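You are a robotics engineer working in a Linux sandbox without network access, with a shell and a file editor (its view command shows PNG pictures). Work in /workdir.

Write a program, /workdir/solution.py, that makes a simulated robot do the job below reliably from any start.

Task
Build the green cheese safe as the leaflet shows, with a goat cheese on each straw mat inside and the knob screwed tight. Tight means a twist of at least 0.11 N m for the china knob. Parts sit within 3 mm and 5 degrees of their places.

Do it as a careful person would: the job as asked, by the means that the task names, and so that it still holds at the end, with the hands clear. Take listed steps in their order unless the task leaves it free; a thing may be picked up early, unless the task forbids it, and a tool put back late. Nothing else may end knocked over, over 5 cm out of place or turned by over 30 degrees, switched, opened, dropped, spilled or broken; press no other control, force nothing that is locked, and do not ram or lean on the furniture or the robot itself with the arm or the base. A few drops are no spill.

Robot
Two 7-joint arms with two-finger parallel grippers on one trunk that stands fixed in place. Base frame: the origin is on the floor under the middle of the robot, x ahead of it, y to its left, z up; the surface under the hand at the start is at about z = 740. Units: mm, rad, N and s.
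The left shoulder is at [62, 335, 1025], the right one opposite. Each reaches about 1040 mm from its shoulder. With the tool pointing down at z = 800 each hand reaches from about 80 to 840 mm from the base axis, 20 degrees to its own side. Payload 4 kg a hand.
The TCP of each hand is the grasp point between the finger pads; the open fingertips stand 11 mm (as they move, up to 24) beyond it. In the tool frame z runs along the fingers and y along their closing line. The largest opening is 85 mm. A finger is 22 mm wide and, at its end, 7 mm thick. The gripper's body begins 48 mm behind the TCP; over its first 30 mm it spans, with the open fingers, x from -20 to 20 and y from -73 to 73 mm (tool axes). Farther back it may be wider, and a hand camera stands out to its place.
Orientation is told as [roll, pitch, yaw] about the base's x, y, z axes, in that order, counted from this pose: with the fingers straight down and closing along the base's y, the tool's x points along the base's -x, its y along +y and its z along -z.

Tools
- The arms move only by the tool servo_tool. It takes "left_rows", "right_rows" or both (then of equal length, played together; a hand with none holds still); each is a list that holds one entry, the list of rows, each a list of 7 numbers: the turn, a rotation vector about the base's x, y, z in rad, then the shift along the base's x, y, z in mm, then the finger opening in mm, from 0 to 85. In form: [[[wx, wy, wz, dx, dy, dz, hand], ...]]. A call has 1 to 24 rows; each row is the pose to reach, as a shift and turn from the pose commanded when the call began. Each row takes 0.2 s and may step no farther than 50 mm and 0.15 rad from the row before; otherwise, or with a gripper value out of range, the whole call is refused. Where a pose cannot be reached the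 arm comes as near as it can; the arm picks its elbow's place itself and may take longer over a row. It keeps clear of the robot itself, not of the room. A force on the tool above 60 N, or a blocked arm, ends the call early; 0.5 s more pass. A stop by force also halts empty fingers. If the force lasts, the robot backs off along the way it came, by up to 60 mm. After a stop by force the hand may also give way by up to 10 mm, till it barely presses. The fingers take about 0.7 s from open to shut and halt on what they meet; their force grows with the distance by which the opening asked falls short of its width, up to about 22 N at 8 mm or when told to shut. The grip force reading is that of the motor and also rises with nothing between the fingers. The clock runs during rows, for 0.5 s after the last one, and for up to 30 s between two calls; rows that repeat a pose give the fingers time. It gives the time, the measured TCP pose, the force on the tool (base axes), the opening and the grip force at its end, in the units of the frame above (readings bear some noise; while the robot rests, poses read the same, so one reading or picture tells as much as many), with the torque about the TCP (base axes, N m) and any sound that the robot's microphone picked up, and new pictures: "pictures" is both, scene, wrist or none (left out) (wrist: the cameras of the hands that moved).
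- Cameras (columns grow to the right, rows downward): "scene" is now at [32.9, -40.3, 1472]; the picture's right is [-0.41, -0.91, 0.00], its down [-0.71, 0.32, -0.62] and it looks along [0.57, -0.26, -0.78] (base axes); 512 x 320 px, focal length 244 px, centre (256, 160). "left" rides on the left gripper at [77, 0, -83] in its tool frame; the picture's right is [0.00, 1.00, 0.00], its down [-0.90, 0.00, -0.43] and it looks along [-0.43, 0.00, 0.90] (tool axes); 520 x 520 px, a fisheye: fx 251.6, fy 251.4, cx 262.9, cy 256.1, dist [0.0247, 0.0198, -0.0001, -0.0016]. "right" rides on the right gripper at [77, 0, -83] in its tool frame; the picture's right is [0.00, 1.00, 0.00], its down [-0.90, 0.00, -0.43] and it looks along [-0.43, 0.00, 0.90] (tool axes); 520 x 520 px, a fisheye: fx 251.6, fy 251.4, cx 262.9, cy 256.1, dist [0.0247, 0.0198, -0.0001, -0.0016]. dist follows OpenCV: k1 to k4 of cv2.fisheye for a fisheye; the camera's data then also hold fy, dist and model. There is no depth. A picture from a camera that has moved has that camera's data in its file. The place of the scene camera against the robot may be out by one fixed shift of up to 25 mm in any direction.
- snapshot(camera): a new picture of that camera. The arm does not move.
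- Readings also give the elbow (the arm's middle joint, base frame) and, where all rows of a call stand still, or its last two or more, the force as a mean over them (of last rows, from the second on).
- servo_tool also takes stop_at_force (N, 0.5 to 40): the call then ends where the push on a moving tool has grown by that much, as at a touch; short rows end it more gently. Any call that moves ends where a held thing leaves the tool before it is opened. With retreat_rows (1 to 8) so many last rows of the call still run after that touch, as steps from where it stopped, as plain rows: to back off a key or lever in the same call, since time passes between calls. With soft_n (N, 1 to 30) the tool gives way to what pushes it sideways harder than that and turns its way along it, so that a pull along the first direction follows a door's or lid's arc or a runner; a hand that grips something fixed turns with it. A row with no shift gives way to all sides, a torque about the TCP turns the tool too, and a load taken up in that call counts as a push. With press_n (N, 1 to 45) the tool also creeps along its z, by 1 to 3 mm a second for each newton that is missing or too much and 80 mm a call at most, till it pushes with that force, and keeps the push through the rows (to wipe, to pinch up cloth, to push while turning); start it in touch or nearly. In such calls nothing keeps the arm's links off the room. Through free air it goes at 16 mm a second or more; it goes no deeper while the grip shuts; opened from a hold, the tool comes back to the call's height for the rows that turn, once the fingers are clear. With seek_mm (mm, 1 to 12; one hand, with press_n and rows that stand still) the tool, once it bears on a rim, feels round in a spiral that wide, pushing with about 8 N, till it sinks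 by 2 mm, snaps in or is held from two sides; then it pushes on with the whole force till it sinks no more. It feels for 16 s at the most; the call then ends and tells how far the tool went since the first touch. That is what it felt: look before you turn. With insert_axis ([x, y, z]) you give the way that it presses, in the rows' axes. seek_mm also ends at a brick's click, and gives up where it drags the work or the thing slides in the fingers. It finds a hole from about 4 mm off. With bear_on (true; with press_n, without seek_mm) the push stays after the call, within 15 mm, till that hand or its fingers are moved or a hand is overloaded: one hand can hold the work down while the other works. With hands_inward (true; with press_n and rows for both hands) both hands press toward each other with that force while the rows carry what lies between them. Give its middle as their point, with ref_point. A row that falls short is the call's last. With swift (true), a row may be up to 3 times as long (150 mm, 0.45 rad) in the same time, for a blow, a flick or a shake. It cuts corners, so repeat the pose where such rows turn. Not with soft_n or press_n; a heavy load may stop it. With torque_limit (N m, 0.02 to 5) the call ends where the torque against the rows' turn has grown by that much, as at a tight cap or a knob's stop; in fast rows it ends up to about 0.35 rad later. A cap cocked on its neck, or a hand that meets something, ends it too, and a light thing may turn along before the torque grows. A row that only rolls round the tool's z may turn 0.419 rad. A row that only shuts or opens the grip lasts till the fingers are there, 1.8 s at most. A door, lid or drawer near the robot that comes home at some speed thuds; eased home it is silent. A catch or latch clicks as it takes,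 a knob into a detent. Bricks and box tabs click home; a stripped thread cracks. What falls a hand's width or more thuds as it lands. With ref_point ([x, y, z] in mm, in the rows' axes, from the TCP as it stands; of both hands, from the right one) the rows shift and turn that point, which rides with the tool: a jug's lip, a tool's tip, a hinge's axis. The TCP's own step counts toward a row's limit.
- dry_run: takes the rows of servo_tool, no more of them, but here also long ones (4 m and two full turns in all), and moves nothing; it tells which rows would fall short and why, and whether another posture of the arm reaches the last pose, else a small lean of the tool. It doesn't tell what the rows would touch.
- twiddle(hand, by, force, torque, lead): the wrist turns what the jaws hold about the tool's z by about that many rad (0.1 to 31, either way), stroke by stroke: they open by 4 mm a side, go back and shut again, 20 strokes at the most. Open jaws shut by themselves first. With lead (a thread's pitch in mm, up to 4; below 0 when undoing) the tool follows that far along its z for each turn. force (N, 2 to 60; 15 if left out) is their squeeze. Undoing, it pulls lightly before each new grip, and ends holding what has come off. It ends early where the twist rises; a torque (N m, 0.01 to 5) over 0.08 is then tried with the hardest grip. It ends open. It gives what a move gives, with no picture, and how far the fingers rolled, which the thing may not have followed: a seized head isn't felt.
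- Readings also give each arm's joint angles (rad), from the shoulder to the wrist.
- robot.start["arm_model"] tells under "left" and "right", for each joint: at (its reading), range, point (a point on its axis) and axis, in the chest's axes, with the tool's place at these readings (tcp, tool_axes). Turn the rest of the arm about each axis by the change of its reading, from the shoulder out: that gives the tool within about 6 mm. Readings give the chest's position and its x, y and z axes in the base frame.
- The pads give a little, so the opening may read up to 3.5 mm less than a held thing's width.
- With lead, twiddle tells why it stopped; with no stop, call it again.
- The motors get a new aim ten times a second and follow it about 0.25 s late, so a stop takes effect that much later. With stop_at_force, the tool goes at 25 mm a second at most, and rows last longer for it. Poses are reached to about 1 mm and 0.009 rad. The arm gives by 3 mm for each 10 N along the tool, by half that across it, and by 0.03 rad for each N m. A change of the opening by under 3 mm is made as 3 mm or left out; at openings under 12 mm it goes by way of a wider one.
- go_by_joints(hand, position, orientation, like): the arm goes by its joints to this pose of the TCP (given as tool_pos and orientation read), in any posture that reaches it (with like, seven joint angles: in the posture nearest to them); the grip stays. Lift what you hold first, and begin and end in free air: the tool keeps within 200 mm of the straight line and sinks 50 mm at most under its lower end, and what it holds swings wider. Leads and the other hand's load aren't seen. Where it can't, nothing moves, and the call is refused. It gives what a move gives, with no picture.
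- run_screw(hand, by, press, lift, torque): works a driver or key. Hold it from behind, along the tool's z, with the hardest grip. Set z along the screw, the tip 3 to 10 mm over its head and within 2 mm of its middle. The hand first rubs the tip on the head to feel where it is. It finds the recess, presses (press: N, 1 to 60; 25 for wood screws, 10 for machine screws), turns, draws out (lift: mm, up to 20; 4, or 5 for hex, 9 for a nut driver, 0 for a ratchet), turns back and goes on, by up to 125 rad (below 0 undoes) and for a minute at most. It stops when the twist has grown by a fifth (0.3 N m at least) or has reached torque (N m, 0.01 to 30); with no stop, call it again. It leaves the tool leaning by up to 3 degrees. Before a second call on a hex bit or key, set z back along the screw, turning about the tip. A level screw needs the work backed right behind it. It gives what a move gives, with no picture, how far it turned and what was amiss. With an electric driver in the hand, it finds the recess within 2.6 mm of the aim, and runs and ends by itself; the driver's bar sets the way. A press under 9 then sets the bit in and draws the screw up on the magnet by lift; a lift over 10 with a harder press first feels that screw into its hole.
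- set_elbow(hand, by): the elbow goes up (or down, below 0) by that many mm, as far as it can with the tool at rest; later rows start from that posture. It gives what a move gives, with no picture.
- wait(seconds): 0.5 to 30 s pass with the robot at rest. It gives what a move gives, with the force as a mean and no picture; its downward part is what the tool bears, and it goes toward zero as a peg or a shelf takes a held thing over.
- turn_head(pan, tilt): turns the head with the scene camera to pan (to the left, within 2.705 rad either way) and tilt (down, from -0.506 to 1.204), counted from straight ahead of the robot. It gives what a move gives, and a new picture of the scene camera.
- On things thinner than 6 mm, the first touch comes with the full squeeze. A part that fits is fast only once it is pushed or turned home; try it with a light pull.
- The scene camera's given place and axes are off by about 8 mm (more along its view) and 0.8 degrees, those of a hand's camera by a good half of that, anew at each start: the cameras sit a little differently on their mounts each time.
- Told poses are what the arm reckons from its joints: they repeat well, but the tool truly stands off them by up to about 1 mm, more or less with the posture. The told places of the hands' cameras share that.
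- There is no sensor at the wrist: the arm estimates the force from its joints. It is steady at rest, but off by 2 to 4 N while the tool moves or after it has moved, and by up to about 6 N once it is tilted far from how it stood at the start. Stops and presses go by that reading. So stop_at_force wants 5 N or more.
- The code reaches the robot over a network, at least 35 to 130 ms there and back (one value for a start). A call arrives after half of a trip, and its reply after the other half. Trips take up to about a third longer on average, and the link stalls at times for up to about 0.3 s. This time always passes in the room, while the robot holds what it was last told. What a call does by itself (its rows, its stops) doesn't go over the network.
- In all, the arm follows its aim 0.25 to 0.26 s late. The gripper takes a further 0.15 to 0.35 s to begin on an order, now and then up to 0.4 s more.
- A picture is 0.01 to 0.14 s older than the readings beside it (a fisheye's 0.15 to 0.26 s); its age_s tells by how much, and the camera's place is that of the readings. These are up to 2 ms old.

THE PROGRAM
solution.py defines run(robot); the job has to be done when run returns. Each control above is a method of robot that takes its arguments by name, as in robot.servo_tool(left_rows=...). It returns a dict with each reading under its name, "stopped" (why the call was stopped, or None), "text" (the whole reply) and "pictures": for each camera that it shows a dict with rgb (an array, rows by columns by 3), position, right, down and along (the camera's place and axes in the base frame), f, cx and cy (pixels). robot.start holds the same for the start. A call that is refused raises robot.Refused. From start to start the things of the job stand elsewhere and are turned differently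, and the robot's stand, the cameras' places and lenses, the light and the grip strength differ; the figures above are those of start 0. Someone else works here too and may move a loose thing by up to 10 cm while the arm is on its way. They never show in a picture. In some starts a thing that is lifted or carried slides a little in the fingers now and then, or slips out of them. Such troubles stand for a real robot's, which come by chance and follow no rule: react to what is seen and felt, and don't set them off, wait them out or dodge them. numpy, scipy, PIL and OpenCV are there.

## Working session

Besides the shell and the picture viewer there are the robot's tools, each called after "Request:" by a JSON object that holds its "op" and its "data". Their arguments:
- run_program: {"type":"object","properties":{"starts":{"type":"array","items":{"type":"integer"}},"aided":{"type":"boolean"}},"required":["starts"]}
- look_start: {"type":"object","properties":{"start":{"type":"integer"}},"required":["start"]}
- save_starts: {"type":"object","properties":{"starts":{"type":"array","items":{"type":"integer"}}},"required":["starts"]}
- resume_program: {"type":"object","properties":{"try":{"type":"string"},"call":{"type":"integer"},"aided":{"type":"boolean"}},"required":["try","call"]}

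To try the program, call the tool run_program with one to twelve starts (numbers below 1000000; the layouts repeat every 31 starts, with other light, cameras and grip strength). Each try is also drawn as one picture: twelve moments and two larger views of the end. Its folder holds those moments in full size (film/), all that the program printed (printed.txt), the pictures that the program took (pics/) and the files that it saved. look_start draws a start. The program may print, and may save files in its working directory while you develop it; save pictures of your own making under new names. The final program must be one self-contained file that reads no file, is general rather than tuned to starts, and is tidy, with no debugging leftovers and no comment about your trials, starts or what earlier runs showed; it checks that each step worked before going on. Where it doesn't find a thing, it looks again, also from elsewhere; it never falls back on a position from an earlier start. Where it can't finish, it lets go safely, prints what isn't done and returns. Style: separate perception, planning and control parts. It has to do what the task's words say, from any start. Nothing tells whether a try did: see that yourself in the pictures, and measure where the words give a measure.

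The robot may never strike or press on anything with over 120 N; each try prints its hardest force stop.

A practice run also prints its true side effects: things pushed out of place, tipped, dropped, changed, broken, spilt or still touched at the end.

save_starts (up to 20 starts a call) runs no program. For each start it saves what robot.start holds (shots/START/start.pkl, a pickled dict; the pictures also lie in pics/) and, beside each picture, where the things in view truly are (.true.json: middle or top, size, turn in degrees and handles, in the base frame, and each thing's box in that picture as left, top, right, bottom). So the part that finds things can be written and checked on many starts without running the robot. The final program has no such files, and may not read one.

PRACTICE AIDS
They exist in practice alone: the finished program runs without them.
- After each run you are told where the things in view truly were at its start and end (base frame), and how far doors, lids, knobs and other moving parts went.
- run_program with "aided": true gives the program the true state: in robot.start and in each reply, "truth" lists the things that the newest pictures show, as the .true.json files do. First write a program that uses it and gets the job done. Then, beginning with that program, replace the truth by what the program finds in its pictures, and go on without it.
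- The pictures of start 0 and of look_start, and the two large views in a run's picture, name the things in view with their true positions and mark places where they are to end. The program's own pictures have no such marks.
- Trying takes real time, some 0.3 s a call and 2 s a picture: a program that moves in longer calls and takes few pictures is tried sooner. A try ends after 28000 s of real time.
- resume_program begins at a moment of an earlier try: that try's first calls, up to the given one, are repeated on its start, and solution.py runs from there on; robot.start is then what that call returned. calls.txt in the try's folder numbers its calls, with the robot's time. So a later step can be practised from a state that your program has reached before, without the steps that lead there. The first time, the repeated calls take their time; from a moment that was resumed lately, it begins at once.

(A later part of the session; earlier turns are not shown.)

```bash
cd /workdir; cat dev/key.sh; cat dev/show.py | head -40; cat dev/st.py; cat dev/resume.py; cat dev/devtail.py
```

```text
#!/bin/bash
# key events of runs
for d in "$@"; do echo "== $(basename $d)"; grep -E "PRINT|found|rescue|dragged|picked|CAUGHT|CRASH|REFUSED|INJECTED|relay|pull|short|SOUND" $d/notes.txt | cut -c1-${W:-170} | head -${N:-30}; done
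from pv import *
from rp import records
ims=[]
for spec in sys.argv[1:]:
    run,ns=spec.split(':'); ns=[int(x) for x in ns.split(',')]
    for i,(n,a,r) in enumerate(records(run)):
        if i in ns:
            for h,p in r['pictures'].items():
                x0,y0,x1,y1=[int(x) for x in os.environ.get('B','60,60,460,460').split(',')]
                ims.append(label(p['rgb'][y0:y1,x0:x1,::-1][::-1,::-1].copy(),'%s #%d'%(run[4:],i),int(os.environ.get('S',480))))
mont(ims,int(os.environ.get('C',4)),'/workdir/v/a.png')
from t35 import *
def st(spec):
    run,_,n=spec.partition(':')
    if not n: return state(run)
    S=pickle.load(open(f'/workdir/runs/{run}/state{n}.pk','rb')); R=Room(); R.front=S['front']; ob=lambda b:None if b is None or isinstance(b,str) else R.things[b]
    for t,(b,p,built,upset,seen,seats) in zip(R.things,S['things']): t.bearer,t.place,t.built,t.upset,t.last_seen,t.seats=ob(b),p,built,upset,seen,[(ob(b),p) for b,p in seats]
    return R,[t for t in R.things if t.upset][0]
def desc(r): return r and '%s cost %.1f slope %.0f lean %.0f skew %.0f op %d'%(r.hand.name,r.cost,np.degrees(np.pi-tilt_of(r.pose@r.clasp.tool)),np.degrees(np.pi-tilt_of(r.clasp.grip)),np.degrees(np.linalg.norm(turn_between(r.clasp.grip,r.clasp.tool))),r.clasp.opening)
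if __name__=='__main__':
    ims=[]
    for spec in sys.argv[1:]:
        R,th=st(spec); P=Planner(R,hands(),lambda *a:True); S=Rescuer.homeward(P,th); t=time.time(); r=S.plan(); t1=time.time(); extra=[]; pose=th.pose
        print(spec,th.name,'tilt %.0f'%np.degrees(tilt_of(pose)),'picks',len(S.picks(pose)),desc(r),'%.1fs'%(t1-t),end=' ')
        if not r:
            d=S.drag(); print('drag',d and (d.hand.name,round(d.cost,1),d.shift.round()),'%.0fs'%(time.time()-t1),end=' ')
            if d:
                extra=[(carry(shifted(pose,d.shift),th.shape.corners),(0,0,255)),(carry(d.tool,slab((24,11,14))),(255,0,0))]; th.put(shifted(pose,d.shift)); r=S.plan(); th.put(pose); print(desc(r),end='')
        if r: extra+=[(carry(r.pose@r.clasp.tool,b),(255,0,255)) for b in gripper_blocks(r.clasp.opening)]
        print(); ims.append(label(plot(R,th,extra),spec[9:],480))
    mont(ims,min(4,len(ims)),'/workdir/v/a.png')
"""python3 resume.py [stop] RUN[:N] ... : dev build with states embedded"""
import sys,os,pickle,base64,glob,subprocess,numpy as np
subprocess.run(['python3','/workdir/dev/build.py','dev']); S={}
for spec in [a for a in sys.argv[1:] if a!='stop']:
    run,_,n=spec.partition(':'); d=f'/workdir/runs/{run}'; start=int(run.split('start')[1])
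    if os.path.exists(d+'/fell.pk'):
        e=pickle.load(open(d+'/fell.pk','rb'))
        s=dict(n=e['n'][0],front=np.inf,mounts=e['mounts'],aims={'left':85.,'right':85.},things=[(b,p,built,False,e['spot'] if i==e['thing'] else None,[]) for i,(_,b,p,built) in enumerate(e['state'])])
    else: s=pickle.load(open(d+f'/state{n}.pk' if n else min(glob.glob(d+'/state*.pk'),key=lambda f:int(f.split('state')[1][:-3])),'rb'))
    S[start]=s; print(run,'call',s['n'])
open('/workdir/solution.py','a').write('import base64\n_STATES = _pk.loads(base64.b64decode(%r)); _STOP = %r\n'%(base64.b64encode(pickle.dumps(S)),'stop' in sys.argv))


# ---- development wrapper ----
import pickle as _pk, time as _tm, traceback as _tb
_DEV = {"t": 0.0, "n": 0, "truth": [], "file": None}
_NAMES = {'floor':'cheese safe floor','roof':'cheese safe roof','cheese':'goat cheese','knob':'china knob','post':'grooved post','panel':'gauze panel','holder':'post holder','rack':'panel holder','leaflet':'cheese safe leaflet'}
_MID = {'floor':14,'roof':28.5,'cheese':16,'knob':17,'post':50,'panel':49.5,'holder':10,'rack':12,'leaflet':132}
def _fmt(a):
    if isinstance(a, Room): return ' '.join(_fmt(t) for t in a.things if not t.bearer)
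    if isinstance(a, Thing):
        if not a.known: return f'<{a.name} ?>'
        c = carry(a.pose, (96 * (a.name == 'leaflet'), 0, _MID[a.name])); s = '<%s %.0f,%.0f,%.0f' % (a.name, *c)
        T = [t for t in _DEV['truth'] if t['name'] == _NAMES[a.name]]
        if T:
            u = min(T, key=lambda u: np.linalg.norm(c - u['centre'])); per = {'post':360,'floor':180,'panel':180}.get(a.name, 90)
            s += ' err %.1f,%.1f,%.1f' % tuple(c - u['centre']) + ('' if a.name in ROUND else ' y%.0f' % wrap(np.degrees(yaw_of(a.pose)) - u['yaw'], per)) + ' t%d' % u['tilt']
        return s + '>'
    if isinstance(a, (float, np.floating)): return '%.3f' % a if abs(a) < .1 else '%.2f' % a if abs(a) < 10 else '%.1f' % a
    if isinstance(a, (np.ndarray, list, tuple)): return '[' + ' '.join(_fmt(x) for x in a) + ']'
    return str(a)
def note(*a):
    line = '%d %.0fs ' % (_DEV['n'], _DEV['t']) + ' '.join(_fmt(x) for x in a)
    if _DEV['file']: _DEV['file'].write(line + '\n'); _DEV['file'].flush()
    elif _DEV.get('echo'): print(line)
import os as _os, re as _re, random as _rnd
_DROPS = {}
_m = _re.search(r'start(\d+)', _os.getcwd()); _START = int(_m.group(1)) if _m else -1
def _inject(name, args):
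    for h in ('left', 'right'):
        rows = args.get(h + '_rows', [[]])[0] if name == 'servo_tool' else []
        if len(rows) == 4 and abs(rows[-1][5] - 22) < .1: _DEV['takes'] = _DEV.get('takes', 0) + 1; _DEV['armed'] = h
        elif rows and _DEV.get('armed') == h:
            _DEV['armed'] = None
            if _DEV['takes'] in _DEV['drops']:
                j = _rnd.Random(_START * 31 + _DEV['takes']).randrange(max(1, len(rows) - 2)); del rows[j + 4:]
                for r in rows[j:]: r[6] = _DEV['last'][h + '_gripper_width'] + 14
                return h, _DEV['takes'], j
class _Recorder:
    def __init__(s, robot):
        s._r = robot; s.start = robot.start; s.Refused = robot.Refused; s._f = open('log.pk', 'wb'); s._keep('start', {}, robot.start)
    def _keep(s, name, args, reply):
        _pk.dump((name, args, reply), s._f); s._f.flush()
    def __getattr__(s, name):
        def call(**args):
            _DEV['n'] += 1
            hit = _inject(name, args)
            try: reply = getattr(s._r, name)(**args)
            except s.Refused as e:
                s._keep(name, args, str(e)); note('REFUSED', name, e); raise
            if hit: reply = dict(reply); reply['stopped'] = 'injected: the held thing left the tool'; note('INJECTED', hit)
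            _DEV['last'] = reply if 'left_gripper_width' in reply else _DEV['last']
            s._keep(name, args, dict(reply)); _DEV['t'] = reply.get('time_s', _DEV['t'])
            if reply.get('truth'): _DEV['truth'] = reply['truth']
            if 'sound' in reply.get('text', '') or 'heard' in reply.get('text', ''): note('SOUND', [l for l in reply['text'].split('\n') if 'sound' in l or 'heard' in l])
            return reply
        return call
_run = run
_print = print
def print(*a):
    _print(*a)
    if _DEV['file']: note('PRINT', *a)
def run(robot):
    _DEV['file'] = open('notes.txt', 'w'); _DEV['last'] = robot.start
    _DEV['drops'] = [_START % 100] if 1000 <= _START < 100000 else []
    note('start', _START, _os.getcwd())
    try: _run(_Recorder(robot))
    except Exception:
        note('CRASH', _tb.format_exc()); raise
    finally: _print('time', _DEV['t'], 'calls', _DEV['n'], 'cpu', round(_tm.process_time()))
class _Done(BaseException): pass
def _state(w):
    R = w.room; ix = lambda b: None if b is None else R.things.index(b) if b in R.things else b.name
    return dict(n=_DEV['n'], takes=_DEV.get('takes', 0), front=R.front, mounts={h.name: h.mount for h in w.hands}, aims={h.name: h.aim for h in w.hands},
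                things=[(ix(t.bearer), t.place, t.built, t.upset, t.last_seen, [(ix(b), p) for b, p in t.seats]) for t in R.things])
_survey, _ready, _recover = Worker.survey, Worker.get_ready, Worker.recover
def _saving(self, views=None):
    if views is None: _pk.dump(_state(self), open('state%d.pk' % _DEV['n'], 'wb')); note('STATE saved')
    return _survey(self, views)
def _restoring(self):
    S = _STATES.get(_START)
    if not S or _DEV['last']['time_s'] < 5: return _ready(self)
    R = self.room; ob = lambda b: None if b is None else R.things[b] if isinstance(b, int) else [h for h in self.hands if h.name == b][0]
    _DEV['n'], _DEV['drops'], R.front = S['n'], [], S['front']
    for h in self.hands: h.mount[:] = S['mounts'][h.name]; h.aim = S['aims'][h.name]
    for t, (b, p, built, upset, seen, seats) in zip(R.things, S['things']):
        t.bearer, t.place, t.built, t.upset, t.last_seen, t.seats = ob(b), p, built, upset, seen, [(ob(b), p) for b, p in seats]
        if isinstance(b, str): t.bearer.thing = t
    self.survey()
def _stopping(self, thing):
    _recover(self, thing)
    if _STOP and not any(t.upset for t in self.room.things): print('RECOVERED', _fmt(thing)); raise _Done()
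Worker.survey, Worker.get_ready, Worker.recover = _saving, _restoring, _stopping
_STATES, _STOP = {}, False
_run2 = run
def run(robot):
    try: _run2(robot)
    except _Done: pass
```

```bash
cd /workdir; cat src/e_plan.py
```

```text
# =====================================================================================
# Planning
# =====================================================================================

# How each kind of part is handled. height: of the grip on it; opening: before and after the grip;
# width: between the fingers; mouth: its height over its place where it begins to go in; hover: where it waits
# before that; rise: the hand's height over the grip for a look; period: the least turn that leaves it the same;
# yaws, leans: the grips that are tried.
Hold = namedtuple("Hold", "height opening width mouth hover rise period yaws leans")
HOLDS = {
    "cheese": Hold(27, 61, 49.3, 0, 22, 45, np.pi / 12, degrees(0, 360, 15), degrees(-36, 37, 12)),
    "post": Hold(85, 38, 26, 14, 38, 62, 2 * np.pi, degrees(0, 360, 90), degrees(-21, 22, 7)),
    "panel": Hold(86, 20, 6, 100, 128, 50, np.pi, degrees(0, 360, 180), degrees(-15, 16, 5)),
    "roof": Hold(51, 54, 34, 14, 36, 45, QUARTER, degrees(0, 360, 15), degrees(-10, 11, 5)),
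    "knob": Hold(32, 52, 32.6, 12, 30, 45, np.pi / 12, degrees(0, 360, 15), degrees(-30, 31, 10)),
}
Move = namedtuple("Move", "cost hand thing grip place")

SHOULDER = np.array([62.0, 335.0, 1025.0])
ARM_REACH, WRIST_BACK = 727.0, 309.5
ROLL_LEAST, ROLL_MOST, ROLL_SEAM = -0.15, 5.7, -0.4
CRUISE_HEIGHT, HANDS_APART = 930.0, 150.0
CAMERA_PLACE = np.array([77.0, 0.0, -83.0])


class Arm:
    """What an arm can reach. Its roll is the tool's yaw, counted inward from the way in which the arm points."""

    def __init__(self, side):
        self.side, self.shoulder = side, SHOULDER * (1, side, 1)

    def wrist(self, tool):
        return tool[:3, 3] - WRIST_BACK * tool[:3, 2] - self.shoulder

    def heading(self, tool):
        """The tool's yaw, unwound as the wrist has it, and the roll."""
        x, y, _ = self.wrist(tool)
        bearing = np.arctan2(y, x)
        roll = (self.side * (heading_of(tool) - bearing) - ROLL_SEAM) % (2 * np.pi) + ROLL_SEAM
        return bearing + self.side * roll, roll

    def slack(self, tool):
        """By how much the pose lies within reach."""
        in_range = ROLL_LEAST < self.heading(tool)[1] < ROLL_MOST
        return ARM_REACH - np.linalg.norm(self.wrist(tool)) if in_range else -np.inf

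    def ceiling(self, tool):
        """The greatest height to which the tool could be raised."""
        x, y, z = self.wrist(tool)
        return tool[2, 3] - z + np.sqrt(max(ARM_REACH ** 2 - x * x - y * y, 0))

    def clear_of(self, tool, other):
        """Whether the hand is well away from the other one, and on its own side of it."""
        axis = np.outer(np.linspace(0, -WRIST_BACK, 6), UP)
        gaps = carry(tool, axis)[:, None] - carry(other, axis)
        return self.side * gaps[-1, -1, 1] > 0 and np.linalg.norm(gaps, axis=2).min() > HANDS_APART

    def gazing(self, eye, target):
        """The handiest tool pose from which the camera, at the eye, sees the target beside the fingers."""
        gaze, sight = unit(np.array([-0.33, -0.45 * self.side, 0.83])), unit(target - eye)
        aimed = spin(unit(np.cross(gaze, sight)) * np.arccos(gaze @ sight))
        tools = [frame(eye, spin(sight * turn) @ aimed) @ frame(-CAMERA_PLACE) for turn in degrees(0, 360, 5)]
        return min(tools, key=lambda tool: abs(self.heading(tool)[1] - 0.6) + 3 * tool[2, 2])

    def lookouts(self, site):
        """Tool poses from which the camera sees a site on the table from the side, a corner first; the best first."""
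        target = site[:3, 3] + 125 * UP
        corner = np.clip(2.1 + wrap(self.side * yaw_of(site) + QUARTER / 2 - 2.1, QUARTER), 1.7, 2.5)
        for reach, aside in itertools.product((325, 365), (0, -0.25, 0.25, -0.5)):
            yield self.gazing(carry(flat(*target, self.side * (corner + aside)), (reach, 0, 200)), target)

    def overhead(self, eye, target):
        """The handiest tool pose that points down, more or less, and shows the target from the eye; or None."""
        tools = []
        for yaw, lean in itertools.product(degrees(0, 360, 20), (-0.3, 0, 0.3, 0.6)):
            tool = frame(eye) @ tool_pose(0, 0, 0, yaw, lean) @ frame(-CAMERA_PLACE)
            x, y, z = carry(inverse(tool), target) - CAMERA_PLACE
            tools += [tool] * bool(self.slack(tool) > 10 and -0.6 < x / z < 0.3 and abs(y / z) < 0.6)
        return min(tools, key=lambda tool: abs(self.heading(tool)[1] - 0.6), default=None)


@functools.lru_cache(None)
def gripper_skin(*openings):
    """The gripper at these openings, with its camera and the wrist, in the tool frame."""
    blocks = [slab((-130, 42.5, 26), (-70, 42.5, 26)) + (67.5, 0, 0), lathe((-300, 48), (-140, 60), (-84, 60)),
              slab((-205, 40, 47), (-140, 40, 47)) + (42, 0, 0)]
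    return np.vstack([skin(block, 11) for block in blocks]
                     + [skin(block, 6) for opening in openings for block in gripper_blocks(opening)])


def paced(poses, step, turn=0.14):
    """Even steps along a chain of poses, none longer than a step or a turn."""
    places, turns = np.array(poses)[:, :3, 3], Rotation.from_matrix(np.array(poses)[:, :3, :3])
    lengths = np.maximum(np.linalg.norm(np.diff(places, axis=0), axis=1) / step,
                         (turns[1:] * turns[:-1].inv()).magnitude() / turn)
    along = np.r_[0, np.cumsum(lengths + 1e-6)]
    stops = np.linspace(0, along[-1], int(np.ceil(along[-1])) + 1)[1:]
    places = np.column_stack([np.interp(stops, along, values) for values in places.T])
    return [frame(*pair) for pair in zip(places, Slerp(along, turns)(stops).as_matrix())]


def sweep(arm, start, end, bow, haste):
    """A close chain of poses from start to end, bowed aside, and turning early (haste under 1) or late."""
    first, last = arm.heading(start)[0], arm.heading(end)[0]
    count = 2 + int(max((distance(start, end) + 2 * np.linalg.norm(bow)) / 12, abs(last - first) / 0.1))
    shares = np.linspace(0, 1, count)
    turning = np.clip(shares / haste, 0, 1) if haste < 1 else np.clip(1 - (1 - shares) * haste, 0, 1)
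    leans = Slerp([0, 1], Rotation.from_matrix([spin(-first * UP) @ start[:3, :3], spin(-last * UP) @ end[:3, :3]]))
    turns = Rotation.from_rotvec(np.outer(first + (last - first) * turning, UP)) * leans(turning)
    places = (np.outer(1 - shares, start[:3, 3]) + np.outer(shares, end[:3, 3])
              + np.outer(4 * shares * (1 - shares), (*bow, 0)))
    return [frame(*pair) for pair in zip(places, turns.as_matrix())]


def overpass(arm, chain, bodies, relief, margin, cruise):
    """The chain at heights at which each body clears the relief by its gap, or None where that is out of reach."""
    heights, ceilings = np.array([(pose[2, 3], arm.ceiling(pose)) for pose in chain]).T
    ceilings += max(0.0, min(heights[0] + 6 - ceilings[0], 20))
    needs = heights + [max(relief.depth(carry(pose, body), margin) + gap for body, gap in bodies) for pose in chain]
    needs = np.max([needs, np.r_[needs[1:], 0], np.r_[0, needs[:-1]]], axis=0)
    if (needs > ceilings).any() or not all(np.isfinite(arm.slack(pose)) for pose in chain[len(chain) // 4:]):
        return None
    wanted = np.maximum(needs, np.r_[heights[0], np.full(len(chain) - 2, cruise), heights[-1]])
    wanted = np.minimum(np.maximum.accumulate(wanted), np.maximum.accumulate(wanted[::-1])[::-1])
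    steps = np.arange(len(chain))
    wanted = np.max(wanted - 12 * np.abs(steps - steps[:, None]), axis=1)
    return [raised(pose, by) for pose, by in zip(chain, np.minimum(wanted, ceilings) - heights)]


def route(arm, start, end, gripper, load, relief):
    """Three legs of poses from start to end: straight up, over all that is in the way, straight down; or None.

    A load is given room to slide down in the fingers, as far as the arm's reach allows.
    """
    bows = [np.zeros(2)] + [way[:2] for reach in (50, 110) for way in ring(reach, 0, 8)]
    for (margin, gap), bow, haste in itertools.product(((14, 32), (8, 22), (8, 8), (4, 5)), bows, (1, 0.5, 2)):
        bodies, cruise = ([(gripper, margin)], CRUISE_HEIGHT) if load is None else ([(gripper, margin), (load, gap)], 0)
        chain = overpass(arm, sweep(arm, start, end, bow, haste), bodies, relief, margin, cruise)
        if chain:
            return [[start, chain[0]], chain, [chain[-1], end]]
    return None


def crowding(relief, points):
    """The cost of having these points near to other bodies, or None if they would touch."""
    return next((cost for margin, cost in ((12, 0), (6, 1.5), (2, 5)) if relief.depth(points, margin) < -2), None)


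def stances(arm, name, pose, relief, lift, upright=False):
    """The grips, as (yaw, lean), by which the arm can hold a part at a pose and lift it; each with cost and yaw."""
    hold, found = HOLDS[name], {}
    body = gripper_skin(hold.opening, hold.width)
    for yaw, lean in itertools.product(hold.yaws, [0.0] if upright else hold.leans):
        tool = pose @ tool_pose(0, 0, hold.height, yaw, lean)
        slack = arm.slack(raised(tool, lift))
        nearness = crowding(relief, carry(tool, body)) if slack > 0 else None
        if nearness is not None:
            heading, roll = arm.heading(tool)
            found[yaw, lean] = (nearness + 0.3 * abs(roll - 0.8) + 14 * abs(lean) + 0.1 * max(0, 20 - slack), heading)
    return found


class Planner:
    """Chooses hands, grips and ways. `can_follow(hand, legs)` asks the robot whether a way is within reach."""

    def __init__(self, room, hands, can_follow):
        self.room, self.hands, self.can_follow, self.failed = room, hands, can_follow, []

    def distrust(self, tool):
        """The cost of a grip for being like those that have failed."""
        return 6.0 * sum(np.linalg.norm((tool - other)[:3, 3]) < 20 and np.linalg.norm(turn_between(tool, other)) < 0.3
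                         for other in self.failed)

    def relief(self, *left_out):
        return Relief(self.room.around(*left_out, *self.hands))

    def way(self, hand, end, opening):
        """The legs by which a hand gets from where it is to a pose, with what it holds."""
        load = carry(hand.thing.place, part_skin(hand.thing.name)) if hand.thing else None
        return route(hand.arm, hand.pose, end, gripper_skin(hand.aim, opening), load, self.relief())

    def choices(self, thing, place, upright):
        """The best move of each hand and lean that takes the thing to the place, as far as its two ends go."""
        hold, relief, best = HOLDS[thing.name], self.relief(thing), {}
        for hand in self.hands:
            picks = stances(hand.arm, thing.name, thing.pose, relief, hold.rise, upright)
            lift = max(hold.rise, hold.hover)
            drops = stances(hand.arm, thing.name, place, relief, lift, upright) if picks else {}
            now = hand.arm.heading(hand.pose)[0]
            doubts = {pick: self.distrust(thing.pose @ tool_pose(0, 0, hold.height, *pick)) for pick in picks}
            for ((yaw, lean), (first, turn)), ((last_yaw, last_lean), (last, last_turn)) in itertools.product(
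                    picks.items(), drops.items()):
                if lean == last_lean and abs(wrap(last_yaw - yaw, hold.period)) < 1e-3:
                    cost = first + last + doubts[yaw, lean] + 0.4 * abs(turn - now) + 0.8 * abs(last_turn - turn)
                    key = (hand, lean, round(last_turn))
                    if key not in best or cost < best[key].cost:
                        best[key] = Move(cost, hand, thing, tool_pose(0, 0, hold.height, yaw, lean),
                                         place @ turned(last_yaw - yaw))
        return list(best.values())

    def carrying(self, move):
        """The legs of a move from the grip to the part's place, or None."""
        hold, thing = HOLDS[move.thing.name], move.thing
        load = carry(inverse(move.grip), part_skin(thing.name))
        start, end = thing.pose @ move.grip, move.place @ move.grip
        legs = route(move.hand.arm, start, raised(end, hold.hover), gripper_skin(hold.width), load, self.relief(thing))
        return legs and legs + [[raised(end, hold.hover), end]]

    def move(self, things, place, upright=False):
        """The cheapest move that takes one of the things to the place, or None."""
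        moves = [move for thing in things for move in self.choices(thing, place, upright)]
        for move in sorted(moves, key=lambda move: move.cost)[:20]:
            hold, grip = HOLDS[move.thing.name], move.thing.pose @ move.grip
            above = raised(grip, hold.rise)
            carrying = self.carrying(move)
            fetching = carrying and self.way(move.hand, above, hold.opening)
            if fetching and self.can_follow(move.hand, fetching + [[above, grip]] + carrying):
                return move
        return None

    def free_spots(self, thing, near):
        """Places on the table, among the things on it, where the thing could be set down; the nearest first."""
        relief = self.relief(thing)
        corners = self.room.around(*self.hands).corners
        (_, right, _), (back, left, _) = corners.min(axis=0), corners.max(axis=0)
        spots = [flat(x, y, TABLE) for x in np.arange(self.room.front + 30, min(back, 750), 25)
                 for y in np.arange(right + 50, left - 30, 25)]
        spots = [spot for spot in spots if relief.depth(carry(spot, part_skin(thing.name)), 24) <= 0]
        return sorted(spots, key=lambda spot: distance(spot, near))

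    def relay(self, thing, place, upright=False):
        """A move to a spot on the table from which a new grip, of either hand, takes the thing to the place."""
        before = thing.bearer, thing.place
        for spot in self.free_spots(thing, place)[:80]:
            thing.put(spot)
            onward = [move for move in self.choices(thing, place, upright) if move.cost < 9]
            onward = any(self.carrying(move) for move in sorted(onward, key=lambda move: move.cost)[:3])
            thing.bearer, thing.place = before
            move = onward and self.move([thing], spot)
            if move:
                return move
        return None

    def placing(self, hand, place):
        """The best of the turns of a place that are the same for the held part, or None if none is in reach."""
        thing, relief, options = hand.thing, self.relief(), []
        hold, now = HOLDS[thing.name], hand.arm.heading(hand.pose)[0]
        for turn in np.arange(0, 2 * np.pi - 1e-3, hold.period):
            tool = place @ turned(turn) @ inverse(thing.place)
            points = carry(tool, gripper_skin(hold.opening, hold.width))
            if hand.arm.slack(raised(tool, hold.hover)) > -4 and relief.depth(points, 2) < 0:
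                nearness = sum(relief.depth(points, margin) > -2 for margin in (6, 12))
                options.append((2 * nearness + abs(hand.arm.heading(tool)[0] - now), turn))
        return next((place @ turned(turn) for _, turn in sorted(options) if self.way(
            hand, raised(place @ turned(turn), hold.hover) @ inverse(thing.place), hand.aim)), None)

    def shortfall(self, floor):
        """By how much the farthest place of a post or panel lies out of reach for an upright grip."""
        arm = min(self.hands, key=lambda hand: np.linalg.norm(hand.arm.wrist(self.room.holder.pose))).arm
        tools = [floor @ place @ tool_pose(0, 0, HOLDS[name].height + max(HOLDS[name].hover, HOLDS[name].rise))
                 for name, places in (("post", POST_PLACES), ("panel", PANEL_PLACES)) for place in places]
        return max(0.0, max(np.linalg.norm(arm.wrist(tool)) for tool in tools) - ARM_REACH + 10)

    def pull(self):
        """The shift along one of its sides that brings the floor best within reach, without meeting anything."""
        floor, relief = self.room.floor.pose, self.relief(self.room.floor)
        options = [(self.shortfall(floor), np.zeros(3))]
        for side in range(4):
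            for length in range(10, 140, 5):
                shift = length * (floor @ turned(side * QUARTER))[:3, 0]
                points = carry(shifted(floor, shift), part_skin("floor"))
                if relief.depth(points, 6) > 0.5 or points[:, 0].min() < self.room.front - 25:
                    break
                options.append((self.shortfall(shifted(floor, shift)) + 0.1 * length, shift))
        return min(options, key=lambda option: option[0])[1]
```

```bash
cd /workdir; ls runs/029_start3710; sed -n '/^13[5-9] /,$p' runs/029_start3710/notes.txt | grep -v -E "update|search|dry" | cut -c1-230 | head -70
```

```text
calls.txt
film
film.png
log.pk
notes.txt
pics
printed.txt
solution.py
state138.pk
state196.pk
state234.pk
state272.pk
state310.pk
state348.pk
state387.pk
state415.pk
state463.pk
state469.pk
state475.pk
state481.pk
state487.pk
state493.pk
state499.pk
state505.pk
state511.pk
state517.pk
135 284s gripped 6.10 32.6
137 286s INJECTED [right 10 8]
137 289s SOUND [heard: thud]
138 290s PRINT Hitch: the panel slipped out of the hand
138 290s STATE saved
159 323s hunt panel [[589 0.82 436.0 -133.0 763.0] [589 0.82 436.0 -133.0 763.0] [589 0.82 436.0 -133.0 763.0] [589 0.82 436.0 -133.0 763.0]]
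159 323s found True None 63.1 <panel 436,-133,763 err 0.3,0.1,0.0 y-0 t64>
159 323s survey [] <roof 445,255,768 err 0.6,0.7,0.5 y0 t0> <floor 534,-1,754 err 0.3,0.3,0.0 y-1 t0> <rack 453,-228,752 err -0.1,-0.5,0.0 y-0 t0> <holder 631,-242,750 err 0.0,-0.3,0.0 y-0 t0> <leaflet 792,-23,872 err 3.3,0.2,-1.0
160 323s rescue right 5.76 slope 21.1 lean 0.000 skew 42.0 [0.000 0.000 106.7] 27.0
163 340s gripped 15.3 34.0
164 345s picked 6.10 33.1 [-0.55 -0.90 106.3]
168 351s held panel [[0.90 57] [0.92 97]] [-0.46 1.17 -5.04 0.007 0.007 0.001]
168 351s sight rack 0.96 205 [0.045 -0.89 0.24 -0.000 -0.000 0.004]
168 351s sight rack 0.82 207 [11.6 -2.04 0.028 -0.000 -0.000 0.004]
168 351s adjusted 0.94 [-0.36 -1.44 0.028 0.013 0.020 -0.004] [[-0.76 -0.071 1.10] [0.49 0.72 -1.42]] <panel 465,-166,917 err -1.0,-0.1,-0.7 y-0 t1> <rack 458,-230,752 err 4.6,-1.1,0.0 y0 t0>
168 351s insert panel [-8.27 1.62 122.8] [0.019 0.024 -0.009] [-1.40 0.60 -2.30]
170 354s held panel [[0.85 56] [0.93 97]] [0.64 0.47 0.42 -0.001 -0.016 0.003]
170 354s sight rack 0.97 207 [-4.98 0.63 0.36 -0.000 -0.000 -0.003]
170 354s sight rack 0.82 213 [6.87 -0.50 0.007 -0.000 -0.000 -0.002]
170 354s adjusted 0.94 [-0.98 -0.56 0.50 0.003 0.015 -0.003] [[-0.52 -0.067 1.41] [0.31 0.80 -1.63]] <panel 472,-168,918 err -2.0,0.0,0.3 y-0 t1> <rack 457,-230,752 err 4.4,-1.2,0.0 y0 t0>
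170 354s insert panel [0.62 1.12 123.8] [0.002 -0.005 -0.004] [-0.60 1.10 -1.60]
172 362s stopped stopped in row 10 (right hand): the force on the tool changed by as much as
173 362s held panel [[0.85 58] [0.78 93]] [-0.16 0.59 5.25 0.004 0.038 -0.001]
173 362s sight rack 0.94 192 [-3.86 1.06 0.42 -0.000 0.000 -0.003]
173 362s sight rack 0.79 185 [7.14 -0.39 0.012 -0.000 -0.000 -0.002]
173 362s adjusted 0.94 [-2.65 0.24 -3.82 -0.001 -0.012 -0.008] [[-0.44 1.90 1.48] [0.39 -1.11 -1.71]] <panel 468,-167,814 err -6.3,2.3,1.8 y-0 t1> <rack 458,-230,752 err 4.6,-0.8,0.0 y0 t0>
173 362s insert panel [-5.39 1.09 19.3] [0.012 0.022 -0.005] [1.30 0.40 0.20]
173 362s CAUGHT panel 1
175 365s held panel [[0.73 58] [0.91 91]] [3.19 0.38 0.89 -0.002 -0.034 0.001]
175 365s sight rack 0.93 197 [-4.12 0.70 0.53 -0.000 0.000 -0.001]
175 365s sight rack 0.81 199 [6.92 -0.47 0.11 -0.001 0.000 0.003]
175 365s adjusted 0.97 [-3.91 -0.28 0.89 -0.000 0.006 -0.003] [[-0.22 1.74 1.82] [0.24 -0.58 -2.10]] <panel 468,-167,826 err -4.8,2.1,2.3 y-1 t1> <rack 458,-230,752 err 4.8,-0.9,0.0 y0 t0>
175 365s insert panel [-3.63 0.86 31.8] [0.001 -0.006 -0.006] [-0.30 1.50 -1.30]
177 368s stopped stopped in row 6 (right hand): the force on the tool changed by as much as 
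178 369s held panel [[0.67 58] [0.74 94]] [3.52 0.85 -1.92 -0.000 0.011 -0.000]
178 369s sight rack 0.94 196 [-4.96 1.00 0.62 -0.000 -0.000 -0.000]
178 369s sight rack 0.82 191 [6.80 -0.62 0.017 -0.001 -0.000 0.004]
178 369s adjusted 0.95 [-5.29 -0.44 1.06 0.003 0.011 -0.001] [[0.15 2.64 2.15] [0.28 -1.41 -2.24]] <panel 469,-167,815 err -7.5,3.8,0.8 y-1 t1> <rack 457,-230,752 err 4.4,-0.9,0.0 y0 t0>
178 369s insert panel [-4.66 0.70 20.3] [0.010 0.028 -0.009] [1.70 -1.20 -1.40]
178 369s CAUGHT panel 2
180 372s held panel [[0.73 57] [0.86 92]] [5.00 0.54 2.29 -0.003 -0.015 0.000]
180 372s sight rack 0.95 198 [-4.63 0.94 0.65 -0.000 -0.000 0.001]
180 372s sight rack 0.84 197 [7.09 -0.60 0.043 -0.001 0.000 0.002]
180 372s adjusted 0.97 [-4.74 -0.44 1.21 0.003 0.013 -0.001] [[0.18 2.47 2.28] [0.095 -1.21 -2.52]] <panel 469,-168,829 err -6.5,4.0,4.5 y-1 t1> <rack 457,-230,752 err 4.4,-1.1,0.0 y0 t0>
180 372s insert panel [-3.35 0.35 34.0] [0.009 0.025 -0.009] [0.30 -0.80 -1.70]
182 375s stopped stopped in row 7 (right hand): the force on the tool changed by as much as 
183 376s held panel [[0.77 60] [0.78 92]] [-0.007 -0.17 3.67 0.001 0.038 -0.002]
183 376s sight rack 0.95 197 [-4.49 1.21 0.63 -0.000 -0.000 -0.000]
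183 376s sight rack 0.72 199 [7.15 -0.44 0.036 -0.000 -0.000 0.002]
183 376s adjusted 0.97 [0.52 -0.13 -1.33 0.001 0.014 -0.003] [[0.14 1.89 1.76] [0.16 -1.67 -2.12]] <panel 472,-168,820 err -8.1,4.3,5.8 y-1 t2> <rack 457,-230,752 err 3.6,-0.6,0.0 y0 t0>
183 376s insert panel [-1.10 0.87 25.3] [0.013 0.045 -0.001] [-0.10 -1.10 -1.30]
185 380s stopped stopped in row 7 (right hand): the force on the tool changed by as much as 
186 381s held panel [[0.76 61] [0.83 92]] [0.50 0.025 1.38 0.004 0.015 0.001]
186 381s sight rack 0.94 198 [-3.20 0.45 0.47 -0.001 0.000 -0.001]
186 381s sight rack 0.74 202 [7.88 -0.88 0.062 -0.001 0.000 0.001]
186 381s adjusted 0.95 [-1.30 0.008 -6.50 0.005 0.022 -0.003] [[0.24 1.96 1.53] [0.21 -1.88 -1.34]] <panel 469,-167,813 err -8.8,5.8,-1.1 y-1 t2> <rack 457,-230,752 err 4.0,-0.6,0.0 y0 t0>
186 381s insert panel [-3.69 1.05 18.4] [0.017 0.029 -0.002] [-0.40 0.40 0.90]
186 381s CAUGHT panel 3
188 383s held panel [[0.68 58] [0.83 90]] [6.26 0.67 7.43 -0.002 -0.005 -0.002]
188 383s sight rack 0.93 206 [-3.78 0.44 0.40 -0.001 0.000 0.000]
188 383s sight rack 0.82 198 [7.40 -0.90 0.024 -0.001 -0.000 0.002]
188 383s adjusted 0.95 [-3.76 -0.65 -0.42 -0.001 0.015 0.001] [[0.22 2.24 2.12] [0.28 -1.31 -2.27]] <panel 470,-168,833 err -7.5,5.4,5.6 y-1 t2> <rack 458,-230,752 err 4.8,-0.7,0.0 y0 t0>
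188 383s insert panel [-3.63 0.68 38.1] [0.016 0.040 -0.003] [1.50 -0.90 -2.30]
190 385s held panel [[0.68 59] [0.83 92]] [4.12 0.72 0.89 -0.003 -0.014 -0.000]
190 385s sight rack 0.92 208 [-3.86 0.24 0.30 -0.001 0.001 0.000]
190 385s sight rack 0.83 199 [6.69 -0.83 0.008 -0.001 0.000 0.003]
190 385s adjusted 0.95 [-3.75 -0.75 -0.10 0.002 0.011 -0.001] [[0.35 2.01 2.03] [0.20 -1.20 -2.08]] <panel 472,-168,833 err -6.5,4.9,6.2 y-1 t3> <rack 458,-230,752 err 5.3,-1.0,0.0 y0 t0>
190 385s insert panel [-0.11 0.62 38.7] [0.004 -0.001 0.001] [1.40 1.40 0.20]
191 388s stopped stopped in row 5 (right hand): the force on the tool changed by as much as 
192 389s held panel [[0.73 59] [0.84 90]] [1.24 0.46 4.28 0.007 0.024 0.001]
```

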